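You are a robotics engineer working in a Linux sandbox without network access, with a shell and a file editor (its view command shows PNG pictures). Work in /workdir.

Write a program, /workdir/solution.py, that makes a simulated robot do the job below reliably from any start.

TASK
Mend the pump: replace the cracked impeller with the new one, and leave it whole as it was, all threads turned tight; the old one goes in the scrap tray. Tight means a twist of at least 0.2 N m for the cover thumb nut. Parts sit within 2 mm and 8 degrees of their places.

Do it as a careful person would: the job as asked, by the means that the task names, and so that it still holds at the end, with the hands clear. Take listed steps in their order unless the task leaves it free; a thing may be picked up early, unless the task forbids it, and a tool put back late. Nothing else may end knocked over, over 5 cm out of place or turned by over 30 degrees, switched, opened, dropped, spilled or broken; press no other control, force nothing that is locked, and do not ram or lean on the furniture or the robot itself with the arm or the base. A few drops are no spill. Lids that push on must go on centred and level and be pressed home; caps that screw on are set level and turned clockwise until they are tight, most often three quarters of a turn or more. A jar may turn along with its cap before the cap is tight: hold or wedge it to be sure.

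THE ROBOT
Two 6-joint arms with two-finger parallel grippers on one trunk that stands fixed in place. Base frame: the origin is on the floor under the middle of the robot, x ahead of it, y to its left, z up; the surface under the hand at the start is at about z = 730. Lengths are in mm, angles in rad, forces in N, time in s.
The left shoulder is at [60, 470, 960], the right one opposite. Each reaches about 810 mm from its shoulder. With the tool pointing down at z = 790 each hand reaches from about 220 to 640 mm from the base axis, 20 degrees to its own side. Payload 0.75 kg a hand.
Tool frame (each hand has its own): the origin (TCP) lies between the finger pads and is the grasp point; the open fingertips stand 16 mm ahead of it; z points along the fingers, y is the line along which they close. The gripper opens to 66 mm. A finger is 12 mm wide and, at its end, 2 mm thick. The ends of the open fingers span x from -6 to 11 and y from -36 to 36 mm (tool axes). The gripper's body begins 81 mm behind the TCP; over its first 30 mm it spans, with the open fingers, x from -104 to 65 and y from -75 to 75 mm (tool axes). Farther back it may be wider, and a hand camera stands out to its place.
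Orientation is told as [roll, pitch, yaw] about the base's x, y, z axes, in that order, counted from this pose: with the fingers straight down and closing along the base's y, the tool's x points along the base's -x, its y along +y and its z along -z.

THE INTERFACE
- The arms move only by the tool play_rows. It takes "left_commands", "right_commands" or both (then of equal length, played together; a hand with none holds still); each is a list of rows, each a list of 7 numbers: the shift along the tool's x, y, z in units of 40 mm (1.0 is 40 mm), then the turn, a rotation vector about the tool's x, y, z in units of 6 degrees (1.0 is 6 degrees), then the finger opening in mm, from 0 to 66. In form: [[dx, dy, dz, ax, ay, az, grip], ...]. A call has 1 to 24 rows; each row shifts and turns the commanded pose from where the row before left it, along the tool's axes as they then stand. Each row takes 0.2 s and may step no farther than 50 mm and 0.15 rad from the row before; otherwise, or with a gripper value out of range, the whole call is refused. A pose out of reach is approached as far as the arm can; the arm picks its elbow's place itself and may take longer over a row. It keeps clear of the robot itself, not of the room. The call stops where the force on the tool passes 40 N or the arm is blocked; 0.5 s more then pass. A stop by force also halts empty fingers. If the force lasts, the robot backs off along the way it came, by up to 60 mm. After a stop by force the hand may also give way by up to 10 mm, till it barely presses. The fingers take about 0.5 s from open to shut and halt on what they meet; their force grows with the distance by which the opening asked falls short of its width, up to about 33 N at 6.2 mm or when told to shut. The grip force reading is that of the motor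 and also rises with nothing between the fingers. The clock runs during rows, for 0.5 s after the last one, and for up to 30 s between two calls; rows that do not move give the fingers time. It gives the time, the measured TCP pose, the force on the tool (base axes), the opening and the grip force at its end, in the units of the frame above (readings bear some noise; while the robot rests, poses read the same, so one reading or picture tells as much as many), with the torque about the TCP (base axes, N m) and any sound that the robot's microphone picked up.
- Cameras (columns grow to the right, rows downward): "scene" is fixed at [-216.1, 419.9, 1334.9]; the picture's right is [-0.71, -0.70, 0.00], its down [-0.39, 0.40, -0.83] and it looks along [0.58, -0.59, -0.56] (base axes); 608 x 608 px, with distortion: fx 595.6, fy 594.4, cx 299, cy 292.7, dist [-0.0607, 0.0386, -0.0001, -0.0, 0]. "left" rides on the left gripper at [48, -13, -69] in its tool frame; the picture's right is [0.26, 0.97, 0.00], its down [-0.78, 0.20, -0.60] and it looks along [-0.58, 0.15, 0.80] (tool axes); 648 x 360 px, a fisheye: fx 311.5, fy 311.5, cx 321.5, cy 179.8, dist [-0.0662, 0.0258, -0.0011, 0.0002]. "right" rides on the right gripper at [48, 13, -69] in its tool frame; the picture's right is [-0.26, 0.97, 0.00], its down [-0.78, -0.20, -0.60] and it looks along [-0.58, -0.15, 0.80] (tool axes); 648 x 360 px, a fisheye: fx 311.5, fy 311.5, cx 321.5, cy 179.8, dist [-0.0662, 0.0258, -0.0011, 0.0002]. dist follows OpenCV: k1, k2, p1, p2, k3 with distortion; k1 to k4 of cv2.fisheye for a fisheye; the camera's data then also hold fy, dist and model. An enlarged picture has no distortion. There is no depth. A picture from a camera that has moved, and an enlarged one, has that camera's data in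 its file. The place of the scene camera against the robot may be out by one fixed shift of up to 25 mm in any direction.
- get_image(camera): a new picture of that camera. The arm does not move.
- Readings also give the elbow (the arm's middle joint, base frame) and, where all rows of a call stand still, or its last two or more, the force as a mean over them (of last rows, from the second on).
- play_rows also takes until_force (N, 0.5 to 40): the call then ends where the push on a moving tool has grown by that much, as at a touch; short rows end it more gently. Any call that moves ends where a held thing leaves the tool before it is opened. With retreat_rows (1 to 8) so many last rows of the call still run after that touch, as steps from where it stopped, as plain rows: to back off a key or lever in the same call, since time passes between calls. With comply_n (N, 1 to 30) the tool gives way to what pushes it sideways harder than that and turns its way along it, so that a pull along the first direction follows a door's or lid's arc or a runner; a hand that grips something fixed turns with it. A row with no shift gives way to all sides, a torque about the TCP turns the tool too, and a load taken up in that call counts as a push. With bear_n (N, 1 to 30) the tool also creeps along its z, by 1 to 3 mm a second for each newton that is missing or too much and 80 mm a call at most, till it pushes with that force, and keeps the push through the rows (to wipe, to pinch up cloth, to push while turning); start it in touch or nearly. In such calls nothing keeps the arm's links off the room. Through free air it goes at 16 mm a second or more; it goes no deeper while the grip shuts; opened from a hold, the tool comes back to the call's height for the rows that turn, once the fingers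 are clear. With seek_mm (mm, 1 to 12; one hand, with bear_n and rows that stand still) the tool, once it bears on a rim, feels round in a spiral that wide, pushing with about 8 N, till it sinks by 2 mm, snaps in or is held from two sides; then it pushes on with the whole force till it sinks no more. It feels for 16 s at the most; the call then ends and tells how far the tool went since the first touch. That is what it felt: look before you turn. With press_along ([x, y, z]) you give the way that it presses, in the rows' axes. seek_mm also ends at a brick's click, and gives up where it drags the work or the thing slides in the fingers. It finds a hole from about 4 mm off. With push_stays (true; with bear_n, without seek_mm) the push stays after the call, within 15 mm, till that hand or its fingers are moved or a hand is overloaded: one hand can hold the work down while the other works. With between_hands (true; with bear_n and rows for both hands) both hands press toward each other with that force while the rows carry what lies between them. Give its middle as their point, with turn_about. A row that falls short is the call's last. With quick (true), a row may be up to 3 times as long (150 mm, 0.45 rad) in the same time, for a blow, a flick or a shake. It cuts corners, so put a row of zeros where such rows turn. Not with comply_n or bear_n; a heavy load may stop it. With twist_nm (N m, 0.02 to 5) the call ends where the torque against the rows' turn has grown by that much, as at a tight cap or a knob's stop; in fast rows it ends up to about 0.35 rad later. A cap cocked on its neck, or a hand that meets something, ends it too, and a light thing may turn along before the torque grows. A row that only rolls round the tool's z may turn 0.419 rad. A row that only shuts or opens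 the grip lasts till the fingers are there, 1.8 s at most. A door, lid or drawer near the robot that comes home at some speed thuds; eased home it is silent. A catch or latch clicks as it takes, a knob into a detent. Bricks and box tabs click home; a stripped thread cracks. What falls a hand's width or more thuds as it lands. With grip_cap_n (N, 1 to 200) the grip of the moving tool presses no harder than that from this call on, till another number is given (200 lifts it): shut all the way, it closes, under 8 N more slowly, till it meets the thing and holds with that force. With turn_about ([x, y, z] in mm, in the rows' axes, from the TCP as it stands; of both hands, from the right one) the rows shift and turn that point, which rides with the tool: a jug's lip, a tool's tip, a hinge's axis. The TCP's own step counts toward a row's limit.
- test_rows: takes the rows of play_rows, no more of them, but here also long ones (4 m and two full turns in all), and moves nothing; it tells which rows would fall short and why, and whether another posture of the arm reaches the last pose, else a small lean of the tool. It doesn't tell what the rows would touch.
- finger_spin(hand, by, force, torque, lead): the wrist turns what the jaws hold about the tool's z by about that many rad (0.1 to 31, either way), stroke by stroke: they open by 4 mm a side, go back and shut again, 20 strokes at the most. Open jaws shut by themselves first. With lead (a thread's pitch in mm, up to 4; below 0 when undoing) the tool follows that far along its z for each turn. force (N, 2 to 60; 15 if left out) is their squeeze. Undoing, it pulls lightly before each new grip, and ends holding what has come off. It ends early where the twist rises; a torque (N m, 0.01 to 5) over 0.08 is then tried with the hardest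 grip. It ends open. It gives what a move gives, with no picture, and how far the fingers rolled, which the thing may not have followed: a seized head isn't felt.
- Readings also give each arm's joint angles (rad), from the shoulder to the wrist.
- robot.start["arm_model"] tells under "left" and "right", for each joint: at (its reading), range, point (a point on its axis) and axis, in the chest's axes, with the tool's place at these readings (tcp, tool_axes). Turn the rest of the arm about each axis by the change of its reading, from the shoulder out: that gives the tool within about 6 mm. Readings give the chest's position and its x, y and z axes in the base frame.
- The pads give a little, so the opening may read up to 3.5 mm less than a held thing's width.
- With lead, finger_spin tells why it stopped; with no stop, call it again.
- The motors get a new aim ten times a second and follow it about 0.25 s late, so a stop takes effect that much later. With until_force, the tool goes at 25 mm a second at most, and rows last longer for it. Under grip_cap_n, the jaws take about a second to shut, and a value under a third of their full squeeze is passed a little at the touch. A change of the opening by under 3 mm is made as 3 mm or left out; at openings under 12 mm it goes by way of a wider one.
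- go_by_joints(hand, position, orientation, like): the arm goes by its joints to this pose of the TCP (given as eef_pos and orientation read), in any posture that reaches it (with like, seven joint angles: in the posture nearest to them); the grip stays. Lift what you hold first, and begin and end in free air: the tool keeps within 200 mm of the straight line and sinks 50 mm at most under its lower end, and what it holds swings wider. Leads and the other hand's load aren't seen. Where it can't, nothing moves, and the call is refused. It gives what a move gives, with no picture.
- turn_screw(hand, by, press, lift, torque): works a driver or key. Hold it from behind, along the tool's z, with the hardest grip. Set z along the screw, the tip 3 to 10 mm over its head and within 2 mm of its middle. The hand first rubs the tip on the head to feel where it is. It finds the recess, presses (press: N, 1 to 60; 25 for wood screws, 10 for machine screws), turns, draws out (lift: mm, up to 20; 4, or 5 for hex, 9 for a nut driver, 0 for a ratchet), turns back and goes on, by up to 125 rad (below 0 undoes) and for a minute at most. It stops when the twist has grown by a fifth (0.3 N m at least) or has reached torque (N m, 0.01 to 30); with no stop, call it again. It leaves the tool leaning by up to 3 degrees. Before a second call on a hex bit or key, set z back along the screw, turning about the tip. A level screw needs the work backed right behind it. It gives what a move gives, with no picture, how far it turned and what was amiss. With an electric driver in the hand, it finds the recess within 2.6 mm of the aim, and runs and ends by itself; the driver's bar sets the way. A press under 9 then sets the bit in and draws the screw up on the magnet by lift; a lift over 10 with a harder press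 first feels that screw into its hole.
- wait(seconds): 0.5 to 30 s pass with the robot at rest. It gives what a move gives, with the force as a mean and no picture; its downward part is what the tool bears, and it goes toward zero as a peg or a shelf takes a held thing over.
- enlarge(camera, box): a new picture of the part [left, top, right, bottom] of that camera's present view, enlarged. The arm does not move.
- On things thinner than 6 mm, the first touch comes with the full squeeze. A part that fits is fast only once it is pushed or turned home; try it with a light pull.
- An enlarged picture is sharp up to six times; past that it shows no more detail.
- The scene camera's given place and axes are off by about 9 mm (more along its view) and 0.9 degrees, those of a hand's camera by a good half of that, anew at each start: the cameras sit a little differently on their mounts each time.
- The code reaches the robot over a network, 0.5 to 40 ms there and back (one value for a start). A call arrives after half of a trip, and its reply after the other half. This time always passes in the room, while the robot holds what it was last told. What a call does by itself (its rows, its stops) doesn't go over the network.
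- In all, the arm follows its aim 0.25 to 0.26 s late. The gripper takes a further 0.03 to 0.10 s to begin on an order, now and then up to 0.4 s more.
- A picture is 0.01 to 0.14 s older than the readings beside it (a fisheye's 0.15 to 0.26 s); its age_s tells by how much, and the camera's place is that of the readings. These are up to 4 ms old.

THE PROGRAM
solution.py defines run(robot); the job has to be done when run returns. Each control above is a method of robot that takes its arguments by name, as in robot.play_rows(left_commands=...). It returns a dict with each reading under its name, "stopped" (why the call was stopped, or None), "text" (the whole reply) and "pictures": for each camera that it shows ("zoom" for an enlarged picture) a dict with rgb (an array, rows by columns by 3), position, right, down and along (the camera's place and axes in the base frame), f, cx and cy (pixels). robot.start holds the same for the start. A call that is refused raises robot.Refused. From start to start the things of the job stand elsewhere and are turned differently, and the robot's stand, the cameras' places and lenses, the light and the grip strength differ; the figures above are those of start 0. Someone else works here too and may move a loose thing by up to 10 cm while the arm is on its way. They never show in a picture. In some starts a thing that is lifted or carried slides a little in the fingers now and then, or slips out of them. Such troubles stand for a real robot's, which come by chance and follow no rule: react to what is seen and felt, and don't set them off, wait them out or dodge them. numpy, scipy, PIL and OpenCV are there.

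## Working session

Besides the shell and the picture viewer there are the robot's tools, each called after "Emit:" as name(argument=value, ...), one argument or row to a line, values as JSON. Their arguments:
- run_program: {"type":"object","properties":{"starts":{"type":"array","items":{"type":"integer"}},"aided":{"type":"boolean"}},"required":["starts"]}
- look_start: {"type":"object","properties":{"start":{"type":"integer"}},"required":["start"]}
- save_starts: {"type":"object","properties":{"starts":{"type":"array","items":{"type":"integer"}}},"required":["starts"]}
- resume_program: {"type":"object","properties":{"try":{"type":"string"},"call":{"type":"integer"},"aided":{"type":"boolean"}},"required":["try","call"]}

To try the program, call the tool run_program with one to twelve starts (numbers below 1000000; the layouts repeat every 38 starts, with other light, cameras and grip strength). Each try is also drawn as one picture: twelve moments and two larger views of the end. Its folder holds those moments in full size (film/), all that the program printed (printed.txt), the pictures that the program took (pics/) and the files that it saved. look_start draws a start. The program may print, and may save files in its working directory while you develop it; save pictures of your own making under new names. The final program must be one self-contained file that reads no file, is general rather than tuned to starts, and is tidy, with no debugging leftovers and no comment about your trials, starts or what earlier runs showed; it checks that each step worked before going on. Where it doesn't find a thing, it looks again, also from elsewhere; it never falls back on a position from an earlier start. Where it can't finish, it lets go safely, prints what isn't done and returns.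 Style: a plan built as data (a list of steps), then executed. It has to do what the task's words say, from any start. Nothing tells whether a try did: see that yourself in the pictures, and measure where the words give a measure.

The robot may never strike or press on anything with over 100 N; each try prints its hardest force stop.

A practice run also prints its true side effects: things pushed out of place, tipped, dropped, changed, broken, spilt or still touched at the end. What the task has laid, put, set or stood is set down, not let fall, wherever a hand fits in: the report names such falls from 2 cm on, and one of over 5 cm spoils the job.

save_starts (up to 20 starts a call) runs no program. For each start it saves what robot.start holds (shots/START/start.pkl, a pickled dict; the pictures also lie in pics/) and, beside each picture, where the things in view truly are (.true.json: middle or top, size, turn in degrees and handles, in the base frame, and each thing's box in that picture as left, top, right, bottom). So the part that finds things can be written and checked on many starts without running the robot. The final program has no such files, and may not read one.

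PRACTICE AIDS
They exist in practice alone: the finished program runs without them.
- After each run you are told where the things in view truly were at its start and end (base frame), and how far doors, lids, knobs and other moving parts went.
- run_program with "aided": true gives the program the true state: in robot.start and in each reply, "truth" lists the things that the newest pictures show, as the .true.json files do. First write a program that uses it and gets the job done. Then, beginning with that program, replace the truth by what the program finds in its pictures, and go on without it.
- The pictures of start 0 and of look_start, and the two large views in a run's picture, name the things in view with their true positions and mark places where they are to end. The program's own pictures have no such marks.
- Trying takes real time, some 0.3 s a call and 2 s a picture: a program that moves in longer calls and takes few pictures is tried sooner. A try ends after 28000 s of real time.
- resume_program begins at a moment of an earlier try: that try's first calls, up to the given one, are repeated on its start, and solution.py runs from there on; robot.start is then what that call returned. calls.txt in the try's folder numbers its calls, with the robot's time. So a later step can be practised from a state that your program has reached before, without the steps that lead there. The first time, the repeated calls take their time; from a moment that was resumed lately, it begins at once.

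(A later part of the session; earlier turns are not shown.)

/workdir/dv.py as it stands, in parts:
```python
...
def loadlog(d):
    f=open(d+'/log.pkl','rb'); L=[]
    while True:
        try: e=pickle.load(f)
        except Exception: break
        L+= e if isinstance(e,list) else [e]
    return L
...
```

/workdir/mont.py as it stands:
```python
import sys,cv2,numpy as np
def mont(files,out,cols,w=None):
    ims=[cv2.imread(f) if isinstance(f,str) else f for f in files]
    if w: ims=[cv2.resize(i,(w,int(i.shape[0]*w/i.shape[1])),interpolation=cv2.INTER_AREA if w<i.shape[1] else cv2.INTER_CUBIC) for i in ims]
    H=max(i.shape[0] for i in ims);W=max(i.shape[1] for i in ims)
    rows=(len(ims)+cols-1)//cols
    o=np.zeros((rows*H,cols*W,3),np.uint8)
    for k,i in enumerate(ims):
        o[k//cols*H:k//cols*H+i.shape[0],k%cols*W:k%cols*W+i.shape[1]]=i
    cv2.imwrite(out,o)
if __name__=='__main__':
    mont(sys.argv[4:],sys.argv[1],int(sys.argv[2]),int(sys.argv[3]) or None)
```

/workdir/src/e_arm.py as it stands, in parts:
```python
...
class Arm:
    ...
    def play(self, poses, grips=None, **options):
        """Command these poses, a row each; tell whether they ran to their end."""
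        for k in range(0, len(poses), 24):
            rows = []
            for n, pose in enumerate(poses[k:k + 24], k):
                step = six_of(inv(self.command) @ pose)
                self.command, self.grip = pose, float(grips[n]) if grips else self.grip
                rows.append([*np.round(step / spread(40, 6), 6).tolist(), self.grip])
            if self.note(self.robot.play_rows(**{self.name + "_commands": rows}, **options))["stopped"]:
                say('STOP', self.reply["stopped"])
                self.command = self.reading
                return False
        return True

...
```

```bash
cd /workdir && cat devtools.py x3.py dv.py
```

```text
import pickle, time, os, glob, json
np.set_printoptions(precision=2,suppress=True,linewidth=200)
_out=None; _spy=None
def say(*a):
    global _out
    if _out is None: _out=open('dev.txt','w')
    print(f'[{_spy.n} {_spy.t:.0f}s]' if _spy else '',*[round(x,2) if isinstance(x,float) else x for x in a],file=_out,flush=True)
def _raw(f):
    d=json.load(open(f[:-4]+'.json')); d['rgb']=cv2.imread(f)[...,::-1].copy(); return d
class Spy:
    """Logs calls; with replay=(folder, n) the first n calls are answered from that run's log."""
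    def __init__(s,robot,replay=None):
        global _spy
        _spy=s; s._r=robot; s.Refused=robot.Refused; s.n=0; s.t=0; s.old=[]; s.f=open('log.pkl','wb')
        if replay:
            f=open(f'/workdir/runs/{replay[0]}/log.pkl','rb')
            s.old=[pickle.load(f) for _ in range(replay[1]+1)]
            s.start=s._replay('start')
        else:
            s.start=robot.start; s._add('start',{},robot.start)
    def _replay(s,name):
        e=s.old.pop(0); assert e['name']==name,(e['n'],e['name'],name)
        pickle.dump(e,s.f); s.f.flush(); r=dict(e['r']); s.t=r.get('time_s',s.t)
        r['pictures']={k:dict(v,rgb=cv2.imdecode(v['rgb'],1)) for k,v in e['pics'].items()}
        s.kw=e['kw']
        return r
    def _add(s,name,kw,r):
        rr={k:v for k,v in r.items() if k!='pictures'}; s.t=r.get('time_s',s.t)
        pics={k:dict(v,rgb=cv2.imencode('.png',v['rgb'])[1]) for k,v in (r.get('pictures') or {}).items()}
        pickle.dump(dict(n=s.n,name=name,kw=kw,r=rr,pics=pics),s.f); s.f.flush()
    def __getattr__(s,name):
        def f(**kw):
            s.n+=1
            if s.old: return s._replay(name)
            r=getattr(s._r,name)(**kw); s._add(name,kw,r); return r
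        return f
def draw(p,fits,name,sc=2):
    if _spy.old: return
    im=cv2.resize(np.clip(p.rgb[...,::-1]*170,0,255).astype(np.uint8),None,fx=sc,fy=sc,interpolation=cv2.INTER_CUBIC)
    for f in fits:
        if not hasattr(f,'misses'): continue
        px=p.project(carry(f.pose,f.edges.points))
        for q,m,c in zip(px,f.misses,f.clear):
            cv2.circle(im,tuple(np.round(((q+.5)*sc-.5)*16).astype(int)),16,(0,255,0) if c>.25 and abs(m)<1.2 else (255,0,255),-1,cv2.LINE_AA,4)
    cv2.putText(im,f'{_spy.n} {name}',(10,30),0,1,(0,255,255),2)
    cv2.imwrite(f'fit{_spy.n:04d}_{name.replace(" ","_")}.jpg',im)
def brief(a):
    r,h=a.reply,a.name
    return f"F={r[h+'_ft_force']} M={r[h+'_moment']} open={r[h+'_opening']} ff={r[h+'_finger_force']} lag={(a.lag*1000).round()}"
PAD=np.array([0.4,0,11.])
def run(robot):
    robot=Spy(robot,('015_start0',139))
    T={t['name']:t for t in robot.start['truth']}
    W=frame((*T['pump cover']['centre'][:2],730))
    M=make_pump()+placed(make_cover(),frame((0,0,80)))
    L,R=Arm(robot,'left'),Arm(robot,'right')
    for a in(L,R): a.find_mount(Picture(robot.start['pictures'][a.name]))
    R.step(pointing_down((280,-380,1050),0))
    a=L; a.grip=44
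    def loc(M):
        p=a.look(); before=a.pose; f=a.locate(p,M,W,[a.fingers()]); draw(p,[f],'loc')
        d=six_of(inv(before)@a.pose); say('loc',round(f.support,2),int(f.seen),d[:3],np.degrees(d[3:])); return p
    def zoom(point,half):
        p=Picture(robot.start['pictures'][a.name]); c=np.clip(p.project(carry(inv(a.camera),point)),half,p.size-half)
        robot.enlarge(camera=a.name,box=[int(c[0]-half),int(c[1]-half),int(c[0]+half),int(c[1]+half)])
    def st(tag): say(tag,'nut in tool',carry(inv(a.pose),nut),'roll',a.joints[5],brief(a))
    LEAN=[0]
    def at(h,y): return pointing_down(nut+UP*h,az+y,LEAN[0])@frame(-PAD)
    for side in(1,-1):
        M2=M+sum([placed(make_nut(),frame((0,s*54,85))) for s in((-1,1) if side==1 else(-1,))],[])
        nut=carry(W,(0,54*side,92)); az=a.azimuth(nut)
        if side==1: a.step(pointing_down(carry(W,(0,0,190))-50*np.array([np.cos(az),np.sin(az),0]),az)); loc(M2)
        a.step(at(50,-1)); loc(M2)
        a.step(at(25,-2.8)); loc(M2)
        g=at(0,-2.8); a.step(g,stride=10); a.settle(g,spread((.8,.8,1.2),1)); st('at')
        turns=0
        for stroke in range(8):
            a.squeeze(0); st('shut')
            a.swing(nut,5.6); turns+=5.6/6.283; st(f'rolled {turns:.2f}')
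            if stroke==7: break
            a.squeeze(36); a.swing(nut,-5.6)
            a.settle(at(turns,-2.8),spread((1.5,1.5,2),1.5))
        a.step(raised(a.pose,8),stride=4,free=False); st('lifted')
        a.step(raised(a.pose,50),stride=10); st('lifted')
        nut=carry(W,(-100,95,7) if side==1 else (-95,20,7)); az=a.azimuth(nut); y=az*-1 if side==-1 else 0
        y=-az
        a.step(at(140,y)); a.step(at(25,y)); a.step(at(-2,y),stride=5,free=False); st('down'); a.squeeze(40); a.look(); a.step(at(140,y))
    nut=carry(W,(0,0,93)); az=a.azimuth(nut); a.grip=50; PAD[0]=3
    a.step(at(60,0)); loc(M)
    for b in([204,0,444,240],): robot.enlarge(camera='left',box=b)
    a.step(at(30,0)); loc(M)
    g=at(0,0); a.step(g,stride=10); a.settle(g,spread((.8,.8,1.2),1)); a.squeeze(0); st('shut'); a.look()
    a.step(at(8,0),stride=3,free=False); st('up'); a.step(at(50,0),stride=10); st('up'); a.look()
    a.step(raised(a.pose,40)); a.look(); a.step(frame((-60,0,0))@a.pose); a.look(); a.step(frame((0,280,30))@a.pose); a.look()
    a=R; az=a.azimuth(W[:3,3]); rad=np.array([np.cos(az),np.sin(az),0]); O=make_pump()
    for back,h,lean in((70,200,0),(40,150,0),(10,130,0),(70,120,.3),(-10,150,-.2)):
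        a.step(pointing_down(carry(W,(0,0,h))-back*rad,az,lean)); p=loc(O)
        c=p.project(carry(inv(a.camera),carry(W,(0,0,80))))
        zoom(carry(W,(0,0,80)),80)
    say(a.lags*1000); a.lags=LAGS.copy(); a.play([a.command@frame((20,0,0))]*1+[a.command@frame((40,0,0))])
    a.grip=40; nut=carry(W,(0,0,88)); LEAN[0]=.2
    a.step(at(35,0)); loc(O); g=at(0,0); a.step(g,stride=10); a.settle(g,spread((.8,.8,1.2),1)); a.squeeze(0); st('shut'); a.look()
    for h in(6,12,18,24,30,45):
        a.step(at(h,0),stride=3,free=h>6); st('up')
    a.look(); zoom(carry(a.pose,(0,0,20)),120)
    a.step(at(80,0)); a.look()
    nut=np.array([390,-100,765.]); az=a.azimuth(nut); a.step(at(130,0)); a.step(at(25,0)); a.step(at(-2,0),stride=5,free=False); st('down'); a.squeeze(40); a.step(at(50,0)); a.look(); zoom(nut,100); a.step(at(130,0))
    az=a.azimuth(W[:3,3])
    for back,h,lean,y in((40,150,0,0),(20,120,0,0),(30,120,.2,0),(25,125,0,1.57)):
        rad=np.array([np.cos(az),np.sin(az),0])
        a.step(pointing_down(carry(W,(0,0,h))-back*rad,az+y,lean)); p=loc(O)
        zoom(carry(W,(0,0,70)),70)
    nut=np.array([271,-202,765.]); az=a.azimuth(nut); a.grip=60
    for back,h,lean,y in((0,130,0,.8),(20,50,0,.8),(-20,50,0,.8),(0,50,0,2)):
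        rad=np.array([np.cos(az+y),np.sin(az+y),0])
        a.step(pointing_down(nut+UP*h-back*rad,az+y,lean)); a.look(); zoom(nut-UP*10,90)
import glob,json,pickle,sys,copy,time
from mont import mont
def say(*a): pass
for f in sorted(glob.glob('src/[a-y]_*.py')): exec(compile(open(f).read(),f,'exec'))
np.set_printoptions(precision=2,suppress=True,linewidth=200)
def loadraw(f):
    d=json.load(open(f[:-4]+'.json')); d['rgb']=cv2.imread(f)[...,::-1].copy(); return d
def loadpic(f):
    d=loadraw(f); p=Picture(d); p.raw=d['rgb']; return p
def loadlog(d):
    f=open(d+'/log.pkl','rb'); L=[]
    while True:
        try: e=pickle.load(f)
        except Exception: break
        L+= e if isinstance(e,list) else [e]
    return L
class FakeRobot:
    def __init__(s,d,L=None):
        s.start=dict((L or loadlog(d))[0]['r']); s.start['pictures']={h:loadraw(f'{d}/pics/000_{h}.png') for h in('left','right','scene')}
shifted=placed
def draw(p,fits,sc=2,box=None):
    im=cv2.resize(p.raw[...,::-1],None,fx=sc,fy=sc,interpolation=cv2.INTER_CUBIC)
    for f in fits:
        if not hasattr(f,'misses'): continue
        px=p.project(carry(f.pose,f.edges.points))
        for q,m,c in zip(px,f.misses,f.clear):
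            cv2.circle(im,tuple(np.round(((q+.5)*sc-.5)*16).astype(int)),16,(0,255,0) if c>.25 and abs(m)<1.2 else (255,0,255),-1,cv2.LINE_AA,4)
    if box: im=im[box[1]*sc:box[3]*sc,box[0]*sc:box[2]*sc]
    return im
def classim(p):
    pal=np.array([[160,160,160],[0,200,255],[255,80,0],[0,0,255],[0,0,0],[0,0,0]],np.float32)
    return (p.colours@pal).clip(0,255).astype(np.uint8)
def plot(series,size=(520,400),title=''):
    im=np.full((size[1],size[0],3),255,np.uint8); A=np.vstack([np.c_[x,y] for x,y in series]); lo,hi=A.min(0),A.max(0); hi=np.maximum(hi,lo+1e-9)
    f=lambda p:(int(45+(p[0]-lo[0])/(hi[0]-lo[0])*(size[0]-60)),int(size[1]-25-(p[1]-lo[1])/(hi[1]-lo[1])*(size[1]-45)))
    for k in(0,1):
        st=10**np.floor(np.log10((hi[k]-lo[k])/2)); st*=1 if (hi[k]-lo[k])/st<10 else 2
        for v in np.arange(np.ceil(lo[k]/st),hi[k]/st)*st:
            a,b=(lo.copy(),hi.copy()); a[k]=b[k]=v; cv2.line(im,f(a),f(b),(120,)*3 if abs(v)<1e-9 else (225,)*3)
            cv2.putText(im,'%g'%round(v,5),(f(a)[0]-10,size[1]-8) if k==0 else (2,f(a)[1]+4),0,.38,(0,0,0))
    C=[(255,0,0),(0,140,0),(0,0,255),(200,0,200),(0,160,200),(0,0,0),(160,160,0),(100,100,255)]
    for i,(x,y) in enumerate(series):
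        for p in zip(x,y): cv2.circle(im,f(p),2,C[i%8],-1)
    cv2.putText(im,title,(50,13),0,.45,(0,0,0)); return im
```

```bash
cd /workdir && cat > t7.py <<'E'
from dv import *
L=loadlog('runs/015_start0')
for e in L[128:141]:
    print(e['n'],e['name'],str(e['kw'])[:150] if e['name']!='play_rows' else len(list(e['kw'].values())[0]), '|', e['r'].get('text','')[:500].replace('\n',' ~ '))
    print()
print(L[1]['r'].keys())
E
python3 t7.py; tail -30 runs/018_start0/dev.txt
```

```text
128 play_rows 4 | time_s: 227.8 ~ left_eef_pos: [290.0, 324.5, 947.8] ~ left_orientation: [-0.002, 0.014, -1.04] ~ left_ft_force: [4.5, -3.2, -2.1] ~ left_moment: [-0.03, 0.01, -0.01] ~ left_opening: 29.2 ~ left_finger_force: 33.0 ~ left_joint angles: [0.569, -0.199, 0.0, 2.175, -0.005, 1.18, -0.471] ~ left_elbow: [59.0, 470.1, 1266.0] ~ right_eef_pos: [328.3, 3.1, 876.1] ~ right_orientation: [0.003, 0.045, 1.051] ~ right_ft_force: [-6.7, -13.4, -1.2] ~ right_moment: [0.19, -0.16, -0.04] ~ right_opening: 66.0 ~ right_finger_force: 0.0 ~ right

129 get_image {'camera': 'right'} | taken

130 enlarge {'camera': 'right', 'box': [251, 72, 411, 232]} | 3.74 times; it has an f, cx and cy of its own

131 play_rows 3 | time_s: 229.3 ~ left_eef_pos: [289.9, 324.4, 947.6] ~ left_orientation: [-0.002, 0.014, -1.04] ~ left_ft_force: [4.3, -4.4, -2.2] ~ left_moment: [-0.03, -0.03, 0.0] ~ left_opening: 29.2 ~ left_finger_force: 32.8 ~ left_joint angles: [0.569, -0.199, 0.0, 2.175, -0.007, 1.18, -0.471] ~ left_elbow: [59.0, 470.1, 1266.0] ~ right_eef_pos: [348.4, 27.7, 858.3] ~ right_orientation: [0.003, 0.043, 1.051] ~ right_ft_force: [-10.3, -15.8, -1.6] ~ right_moment: [0.18, -0.17, -0.04] ~ right_opening: 66.0 ~ right_finger_force: 0.0 ~ righ

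132 get_image {'camera': 'right'} | taken

133 enlarge {'camera': 'right', 'box': [247, 32, 407, 192]} | 3.57 times; it has an f, cx and cy of its own

134 play_rows 5 | time_s: 231.1 ~ left_eef_pos: [289.8, 324.6, 947.6] ~ left_orientation: [-0.002, 0.014, -1.04] ~ left_ft_force: [3.6, -2.8, -2.9] ~ left_moment: [-0.04, -0.01, 0.0] ~ left_opening: 29.2 ~ left_finger_force: 33.3 ~ left_joint angles: [0.567, -0.199, 0.0, 2.176, -0.007, 1.18, -0.471] ~ left_elbow: [59.0, 471.1, 1265.9] ~ right_eef_pos: [318.0, -26.8, 845.0] ~ right_orientation: [0.01, -0.255, 1.037] ~ right_ft_force: [6.5, 9.2, -2.3] ~ right_moment: [-0.22, 0.08, 0.02] ~ right_opening: 66.0 ~ right_finger_force: 0.0 ~ right_jo

135 get_image {'camera': 'right'} | taken

136 enlarge {'camera': 'right', 'box': [268, 102, 428, 262]} | 3.75 times; it has an f, cx and cy of its own

137 play_rows 24 | time_s: 233.6 ~ left_eef_pos: [289.6, 324.8, 947.6] ~ left_orientation: [-0.002, 0.014, -1.04] ~ left_ft_force: [3.7, -1.9, -3.3] ~ left_moment: [-0.04, 0.01, 0.0] ~ left_opening: 29.2 ~ left_finger_force: 33.3 ~ left_joint angles: [0.567, -0.201, 0.0, 2.176, -0.007, 1.18, -0.471] ~ left_elbow: [59.0, 471.1, 1265.9] ~ right_eef_pos: [312.6, -37.4, 849.5] ~ right_orientation: [-0.002, 0.527, 1.033] ~ right_ft_force: [2.3, 5.3, -0.1] ~ right_moment: [-0.21, 0.11, -0.04] ~ right_opening: 66.0 ~ right_finger_force: 0.0 ~ right_j

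138 play_rows 19 | time_s: 234.3 ~ left_eef_pos: [289.6, 324.8, 947.6] ~ left_orientation: [-0.002, 0.014, -1.04] ~ left_ft_force: [3.5, -3.3, -3.0] ~ left_moment: [0.0, 0.03, 0.02] ~ left_opening: 29.2 ~ left_finger_force: 33.1 ~ left_joint angles: [0.567, -0.201, 0.0, 2.176, -0.007, 1.18, -0.471] ~ left_elbow: [59.0, 471.1, 1265.9] ~ right_eef_pos: [311.9, -38.3, 848.3] ~ right_orientation: [-0.002, 0.532, 1.033] ~ right_ft_force: [3.5, 5.8, 0.0] ~ right_moment: [-0.24, 0.08, 0.02] ~ right_opening: 66.0 ~ right_finger_force: 0.0 ~ right_join

139 get_image {'camera': 'right'} | taken

dict_keys(['stopped', 'text', 'time_s', 'left_eef_pos', 'left_orientation', 'left_ft_force', 'left_moment', 'left_opening', 'left_finger_force', 'left_joint angles', 'left_elbow', 'right_eef_pos', 'right_orientation', 'right_ft_force', 'right_moment', 'right_opening', 'right_finger_force', 'right_joint angles', 'right_elbow', "right joints allow a turn about the tool's z of", 'chest position', 'chest axes', 'truth'])
[95 189s] lifted nut in tool [ 0.56 -0.51 20.77] roll 2.73 F=[-0.8, 0.7, -5.6] M=[-0.09, -0.14, -0.03] open=24.8 ff=33.1 lag=[  0. -37. -10.   4.   6.  -3.]
[96 191s] lifted nut in tool [ 0.06 -0.82 66.1 ] roll 2.72 F=[-1.0, 1.5, -5.4] M=[-0.1, -0.14, -0.01] open=24.8 ff=33.0 lag=[ -0. -35. -12.   3.   9.  -2.]
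[99 198s] down nut in tool [ 0.87 -1.54 10.64] roll 1.05 F=[-1.2, 2.9, 10.0] M=[0.19, 0.07, 0.02] open=24.8 ff=33.0 lag=[ 4. 14.  3. 13. -5. -6.]
[104 204s] loc 0.92 218 [-0.83 -0.02  0.98] [ 0.19 -0.15 -0.11]
[107 205s] loc 0.92 199 [-0.36  0.07 -0.27] [0.04 0.09 0.07]
[113 213s]    settled 5 [-0.11  0.61 -0.39] [-0.36 -0.29 -0.01]
[114 214s] shut nut in tool [ 4.27  0.34 11.34] roll -0.07 F=[2.0, -2.1, 2.3] M=[0.25, 0.17, -0.06] open=29.2 ff=32.3 lag=[ -0. -10.   3.   6.  -0.   1.]
[116 215s] up nut in tool [ 2.7   0.21 11.5 ] roll -0.07 F=[6.1, -8.0, -6.5] M=[-0.25, -0.15, -0.09] open=29.2 ff=33.2 lag=[ -2. -47.  18.   3.  -2.  -1.]
[117 217s] up nut in tool [ 1.39  1.62 52.69] roll -0.07 F=[-0.4, 0.9, -7.3] M=[-0.16, -0.04, 0.04] open=29.2 ff=33.0 lag=[ -0. -48.   3.   6.  -4.  -2.]
[126 225s] loc 0.94 400 [-5.44  6.8  -2.41] [ 0.23 -2.11 -0.63]
[129 228s] loc 0.93 350 [0.38 0.29 1.54] [ 0.04  0.08 -0.08]
[132 229s] loc 0.8 273 [-0.37 -0.33  0.92] [-0.04 -0.05  0.01]
[135 231s] loc 0.91 360 [-1.46  0.55 -0.12] [-0.12  0.   -0.09]
[139 234s] loc 0.93 391 [-0.54 -0.15 -0.27] [-0.1   0.07 -0.05]
[140 234s] [[ -1.56 -28.39 -11.08 -13.91 -10.66   9.36]
 [  1.28   9.51   4.86  -4.87 -12.91  18.32]]
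[143 241s] loc 0.94 317 [ 0.58  0.23 -0.1 ] [ 0.01  0.07 -0.02]
[151 251s]    settled 6 [-114.24 -185.44 -191.14] [-64.64  42.97  -1.82]
[153 253s] shut nut in tool [ 215.13   31.91 -210.33] roll 0.39 F=[6.3, -7.7, 6.3] M=[0.14, -0.12, 0.1] open=40.1 ff=0.0 lag=[   7.  -14.   66. -163.  -27.  219.]
[159 276s] up nut in tool [11.71  9.23 52.76] roll 0.0 F=[-7.3, -11.5, -0.7] M=[0.22, -0.16, 0.01] open=0.0 ff=25.9 lag=[  0.  24.  -3.  56.  -0. -19.]
[160 279s] up nut in tool [ 4.66  8.77 34.89] roll -0.0 F=[-3.8, -5.9, 0.5] M=[-0.03, -0.05, 0.0] open=0.0 ff=25.5 lag=[  0.  26.  -5.  58.   1. -14.]
[161 281s] up nut in tool [ 7.33  9.29 35.39] roll -0.0 F=[-7.8, -12.4, -0.7] M=[0.11, -0.13, -0.03] open=0.0 ff=25.8 lag=[  2.  18.   5.  56.  -6. -14.]
[162 283s] up nut in tool [ 7.73 11.06 37.09] roll -0.0 F=[-7.1, -12.3, -0.4] M=[0.21, -0.16, 0.04] open=0.0 ff=26.2 lag=[  2.  21.   2.  63.  -4. -15.]
[163 284s] up nut in tool [ 8.13  9.8  39.42] roll -0.0 F=[-6.6, -10.4, -0.4] M=[0.17, -0.17, 0.03] open=0.0 ff=26.2 lag=[  1.  17.   6.  58.  -7. -16.]
[164 286s] up nut in tool [17.99  6.7  69.51] roll -0.0 F=[-1.2, -2.2, -3.9] M=[0.18, -0.15, -0.03] open=0.0 ff=25.9 lag=[ -1. -15.  -3.  56.  -2. -15.]
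[171 293s] down nut in tool [0.38 4.5  8.47] roll 0.01 F=[-2.1, -1.3, 3.3] M=[-0.2, 0.18, 0.01] open=0.0 ff=25.4 lag=[ 14.  33.   9.  67. -12. -37.]
[178 299s] loc 0.94 295 [ 0.07 -0.16  0.07] [ 0.24 -0.13  0.11]
[181 301s] loc 0.9 209 [ 0.81 -0.03 -0.01] [ 0.02  0.01 -0.07]
[184 302s] loc 0.87 272 [-1.11  0.15 -0.32] [-0.06 -0.03 -0.04]
[188 308s] loc 0.87 220 [-0.07  0.03  0.8 ] [-0.56 -0.17 -0.04]
```

```bash
cd /workdir && cat > t7.py <<'E'
from dv import *
L=loadlog('runs/015_start0')
for n in (137,138):
    e=L[n]
    print(e['r']['text'][-900:]); print(np.array(e['kw']['right_commands']))
print(json.dumps(L[0]['r']['arm_model']['right']))
E
python3 t7.py
```

```text
33.6
left_eef_pos: [289.6, 324.8, 947.6]
left_orientation: [-0.002, 0.014, -1.04]
left_ft_force: [3.7, -1.9, -3.3]
left_moment: [-0.04, 0.01, 0.0]
left_opening: 29.2
left_finger_force: 33.3
left_joint angles: [0.567, -0.201, 0.0, 2.176, -0.007, 1.18, -0.471]
left_elbow: [59.0, 471.1, 1265.9]
right_eef_pos: [312.6, -37.4, 849.5]
right_orientation: [-0.002, 0.527, 1.033]
right_ft_force: [2.3, 5.3, -0.1]
right_moment: [-0.21, 0.11, -0.04]
right_opening: 66.0
right_finger_force: 0.0
right_joint angles: [1.042, 1.211, 0.0, 0.318, 0.003, 2.14, 0.009]
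right_elbow: [211.9, -209.9, 1010.1]
right hand out of reach, approached as far as the arm can: row 8 (row 8: joint 2, 5 at its end (1 is at the shoulder); short by 2.0 mm and 0.14 rad)
right joints allow a turn about the tool's z of: [2.967, -2.967]
chest position: [-0.1, 0.1, 960.1]
chest axes: [[1.0, 0.0, 0.0], [0.0, 1.0, 0.0], [0.0, 0.0, 1.0]]
[[ 0.04 -0.03  0.01  0.03  0.05  0.01 66.  ]
 [ 0.07 -0.    0.01  0.01  1.36  0.01 66.  ]
 [ 0.07 -0.    0.02  0.01  1.36  0.01 66.  ]
 [ 0.06 -0.    0.03  0.01  1.36  0.01 66.  ]
 [ 0.06 -0.    0.04  0.01  1.36  0.01 66.  ]
 [ 0.05 -0.    0.05  0.02  1.36  0.01 66.  ]
 [ 0.04 -0.    0.05  0.02  1.36  0.01 66.  ]
 [ 0.04 -0.    0.06  0.02  1.36  0.01 66.  ]
 [ 0.03 -0.    0.06  0.02  1.36  0.02 66.  ]
 [ 0.02 -0.    0.07  0.02  1.36  0.02 66.  ]
 [ 0.01 -0.    0.07  0.02  1.36  0.02 66.  ]
 [-0.   -0.    0.07  0.02  1.36  0.02 66.  ]
 [-0.01 -0.    0.07  0.03  1.36  0.02 66.  ]
 [-0.02 -0.    0.07  0.03  1.36  0.02 66.  ]
 [-0.03 -0.    0.06  0.03  1.36  0.02 66.  ]
 [-0.04 -0.    0.06  0.03  1.36  0.02 66.  ]
 [-0.05 -0.    0.05  0.03  1.36  0.02 66.  ]
 [-0.05 -0.    0.04  0.03  1.36  0.02 66.  ]
 [-0.06  0.    0.04  0.03  1.36  0.02 66.  ]
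 [-0.06  0.    0.03  0.03  1.36  0.02 66.  ]
 [-0.07  0.    0.02  0.03  1.36  0.02 66.  ]
 [-0.07  0.    0.01  0.03  1.36  0.02 66.  ]
 [-0.07  0.   -0.    0.03  1.36  0.02 66.  ]
 [-0.07  0.   -0.01  0.03  1.36  0.02 66.  ]]
: 234.3
left_eef_pos: [289.6, 324.8, 947.6]
left_orientation: [-0.002, 0.014, -1.04]
left_ft_force: [3.5, -3.3, -3.0]
left_moment: [0.0, 0.03, 0.02]
left_opening: 29.2
left_finger_force: 33.1
left_joint angles: [0.567, -0.201, 0.0, 2.176, -0.007, 1.18, -0.471]
left_elbow: [59.0, 471.1, 1265.9]
right_eef_pos: [311.9, -38.3, 848.3]
right_orientation: [-0.002, 0.532, 1.033]
right_ft_force: [3.5, 5.8, 0.0]
right_moment: [-0.24, 0.08, 0.02]
right_opening: 66.0
right_finger_force: 0.0
right_joint angles: [1.042, 1.211, 0.0, 0.325, 0.003, 2.14, 0.009]
right_elbow: [211.9, -209.9, 1010.1]
right hand out of reach, approached as far as the arm can: row 1 (row 1: joint 2, 5 at its end (1 is at the shoulder); short by 3.0 mm and 0.14 rad)
right joints allow a turn about the tool's z of: [2.967, -2.967]
chest position: [-0.1, 0.1, 960.1]
chest axes: [[1.0, 0.0, 0.0], [0.0, 1.0, 0.0], [0.0, 0.0, 1.0]]
[[-0.07  0.   -0.02  0.04  1.36  0.02 66.  ]
 [-0.06  0.   -0.03  0.04  1.36  0.02 66.  ]
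 [-0.06  0.   -0.04  0.04  1.36  0.02 66.  ]
 [-0.05  0.   -0.05  0.04  1.36  0.02 66.  ]
 [-0.04  0.   -0.05  0.04  1.36  0.02 66.  ]
 [-0.04  0.   -0.06  0.04  1.36  0.02 66.  ]
 [-0.03  0.   -0.06  0.04  1.36  0.02 66.  ]
 [-0.02  0.   -0.07  0.04  1.36  0.02 66.  ]
 [-0.01  0.   -0.07  0.05  1.36  0.01 66.  ]
 [ 0.   -0.   -0.07  0.05  1.36  0.01 66.  ]
 [ 0.01 -0.   -0.07  0.05  1.36  0.01 66.  ]
 [ 0.02 -0.   -0.07  0.05  1.36  0.01 66.  ]
 [ 0.03 -0.   -0.06  0.05  1.36  0.01 66.  ]
 [ 0.04 -0.   -0.06  0.06  1.36  0.01 66.  ]
 [ 0.05 -0.   -0.05  0.06  1.36  0.01 66.  ]
 [ 0.05 -0.   -0.04  0.06  1.36  0.01 66.  ]
 [ 0.06 -0.   -0.04  0.06  1.36  0.01 66.  ]
 [ 0.06 -0.   -0.03  0.06  1.36  0.01 66.  ]
 [ 0.    0.    0.    0.    0.    0.   66.  ]]
{"at": [0.93969, 0.45797, 0.0, 1.08176, 0.00087, 1.61583, 0.93846], "range": [[-3.05433, 3.05433], [-1.81514, 1.22173], [0.0, 0.0], [0.03491, 3.10669], [-3.05433, 3.05433], [-1.8326, 2.19911], [-3.05433, 3.05433]], "point": [[60.0, -470.0, -48.1], [60.0, -470.0, 0.0], [60.0, -470.0, 0.0], [169.8, -319.8, 242.7], [287.7, -158.4, 249.0], [346.7, -77.7, 252.1], [345.8, -78.8, 147.3]], "axis": [[0.0, 0.0, 1.0], [-0.8074, 0.59, 0.0], [0.0, 0.0, 0.0], [-0.8074, 0.59, 0.0], [0.5897, 0.807, 0.031], [-0.8074, 0.59, 0.0008], [-0.0089, -0.0108, -0.9999]], "slides": [false, false, false, false, false, false, false], "tcp": [345.0, -79.8, 52.3], "tool_axes": [[-1.0, -0.0005, 0.0081], [-0.0005, 0.9999, -0.0108], [-0.0081, -0.0108, -0.9999]]}
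```

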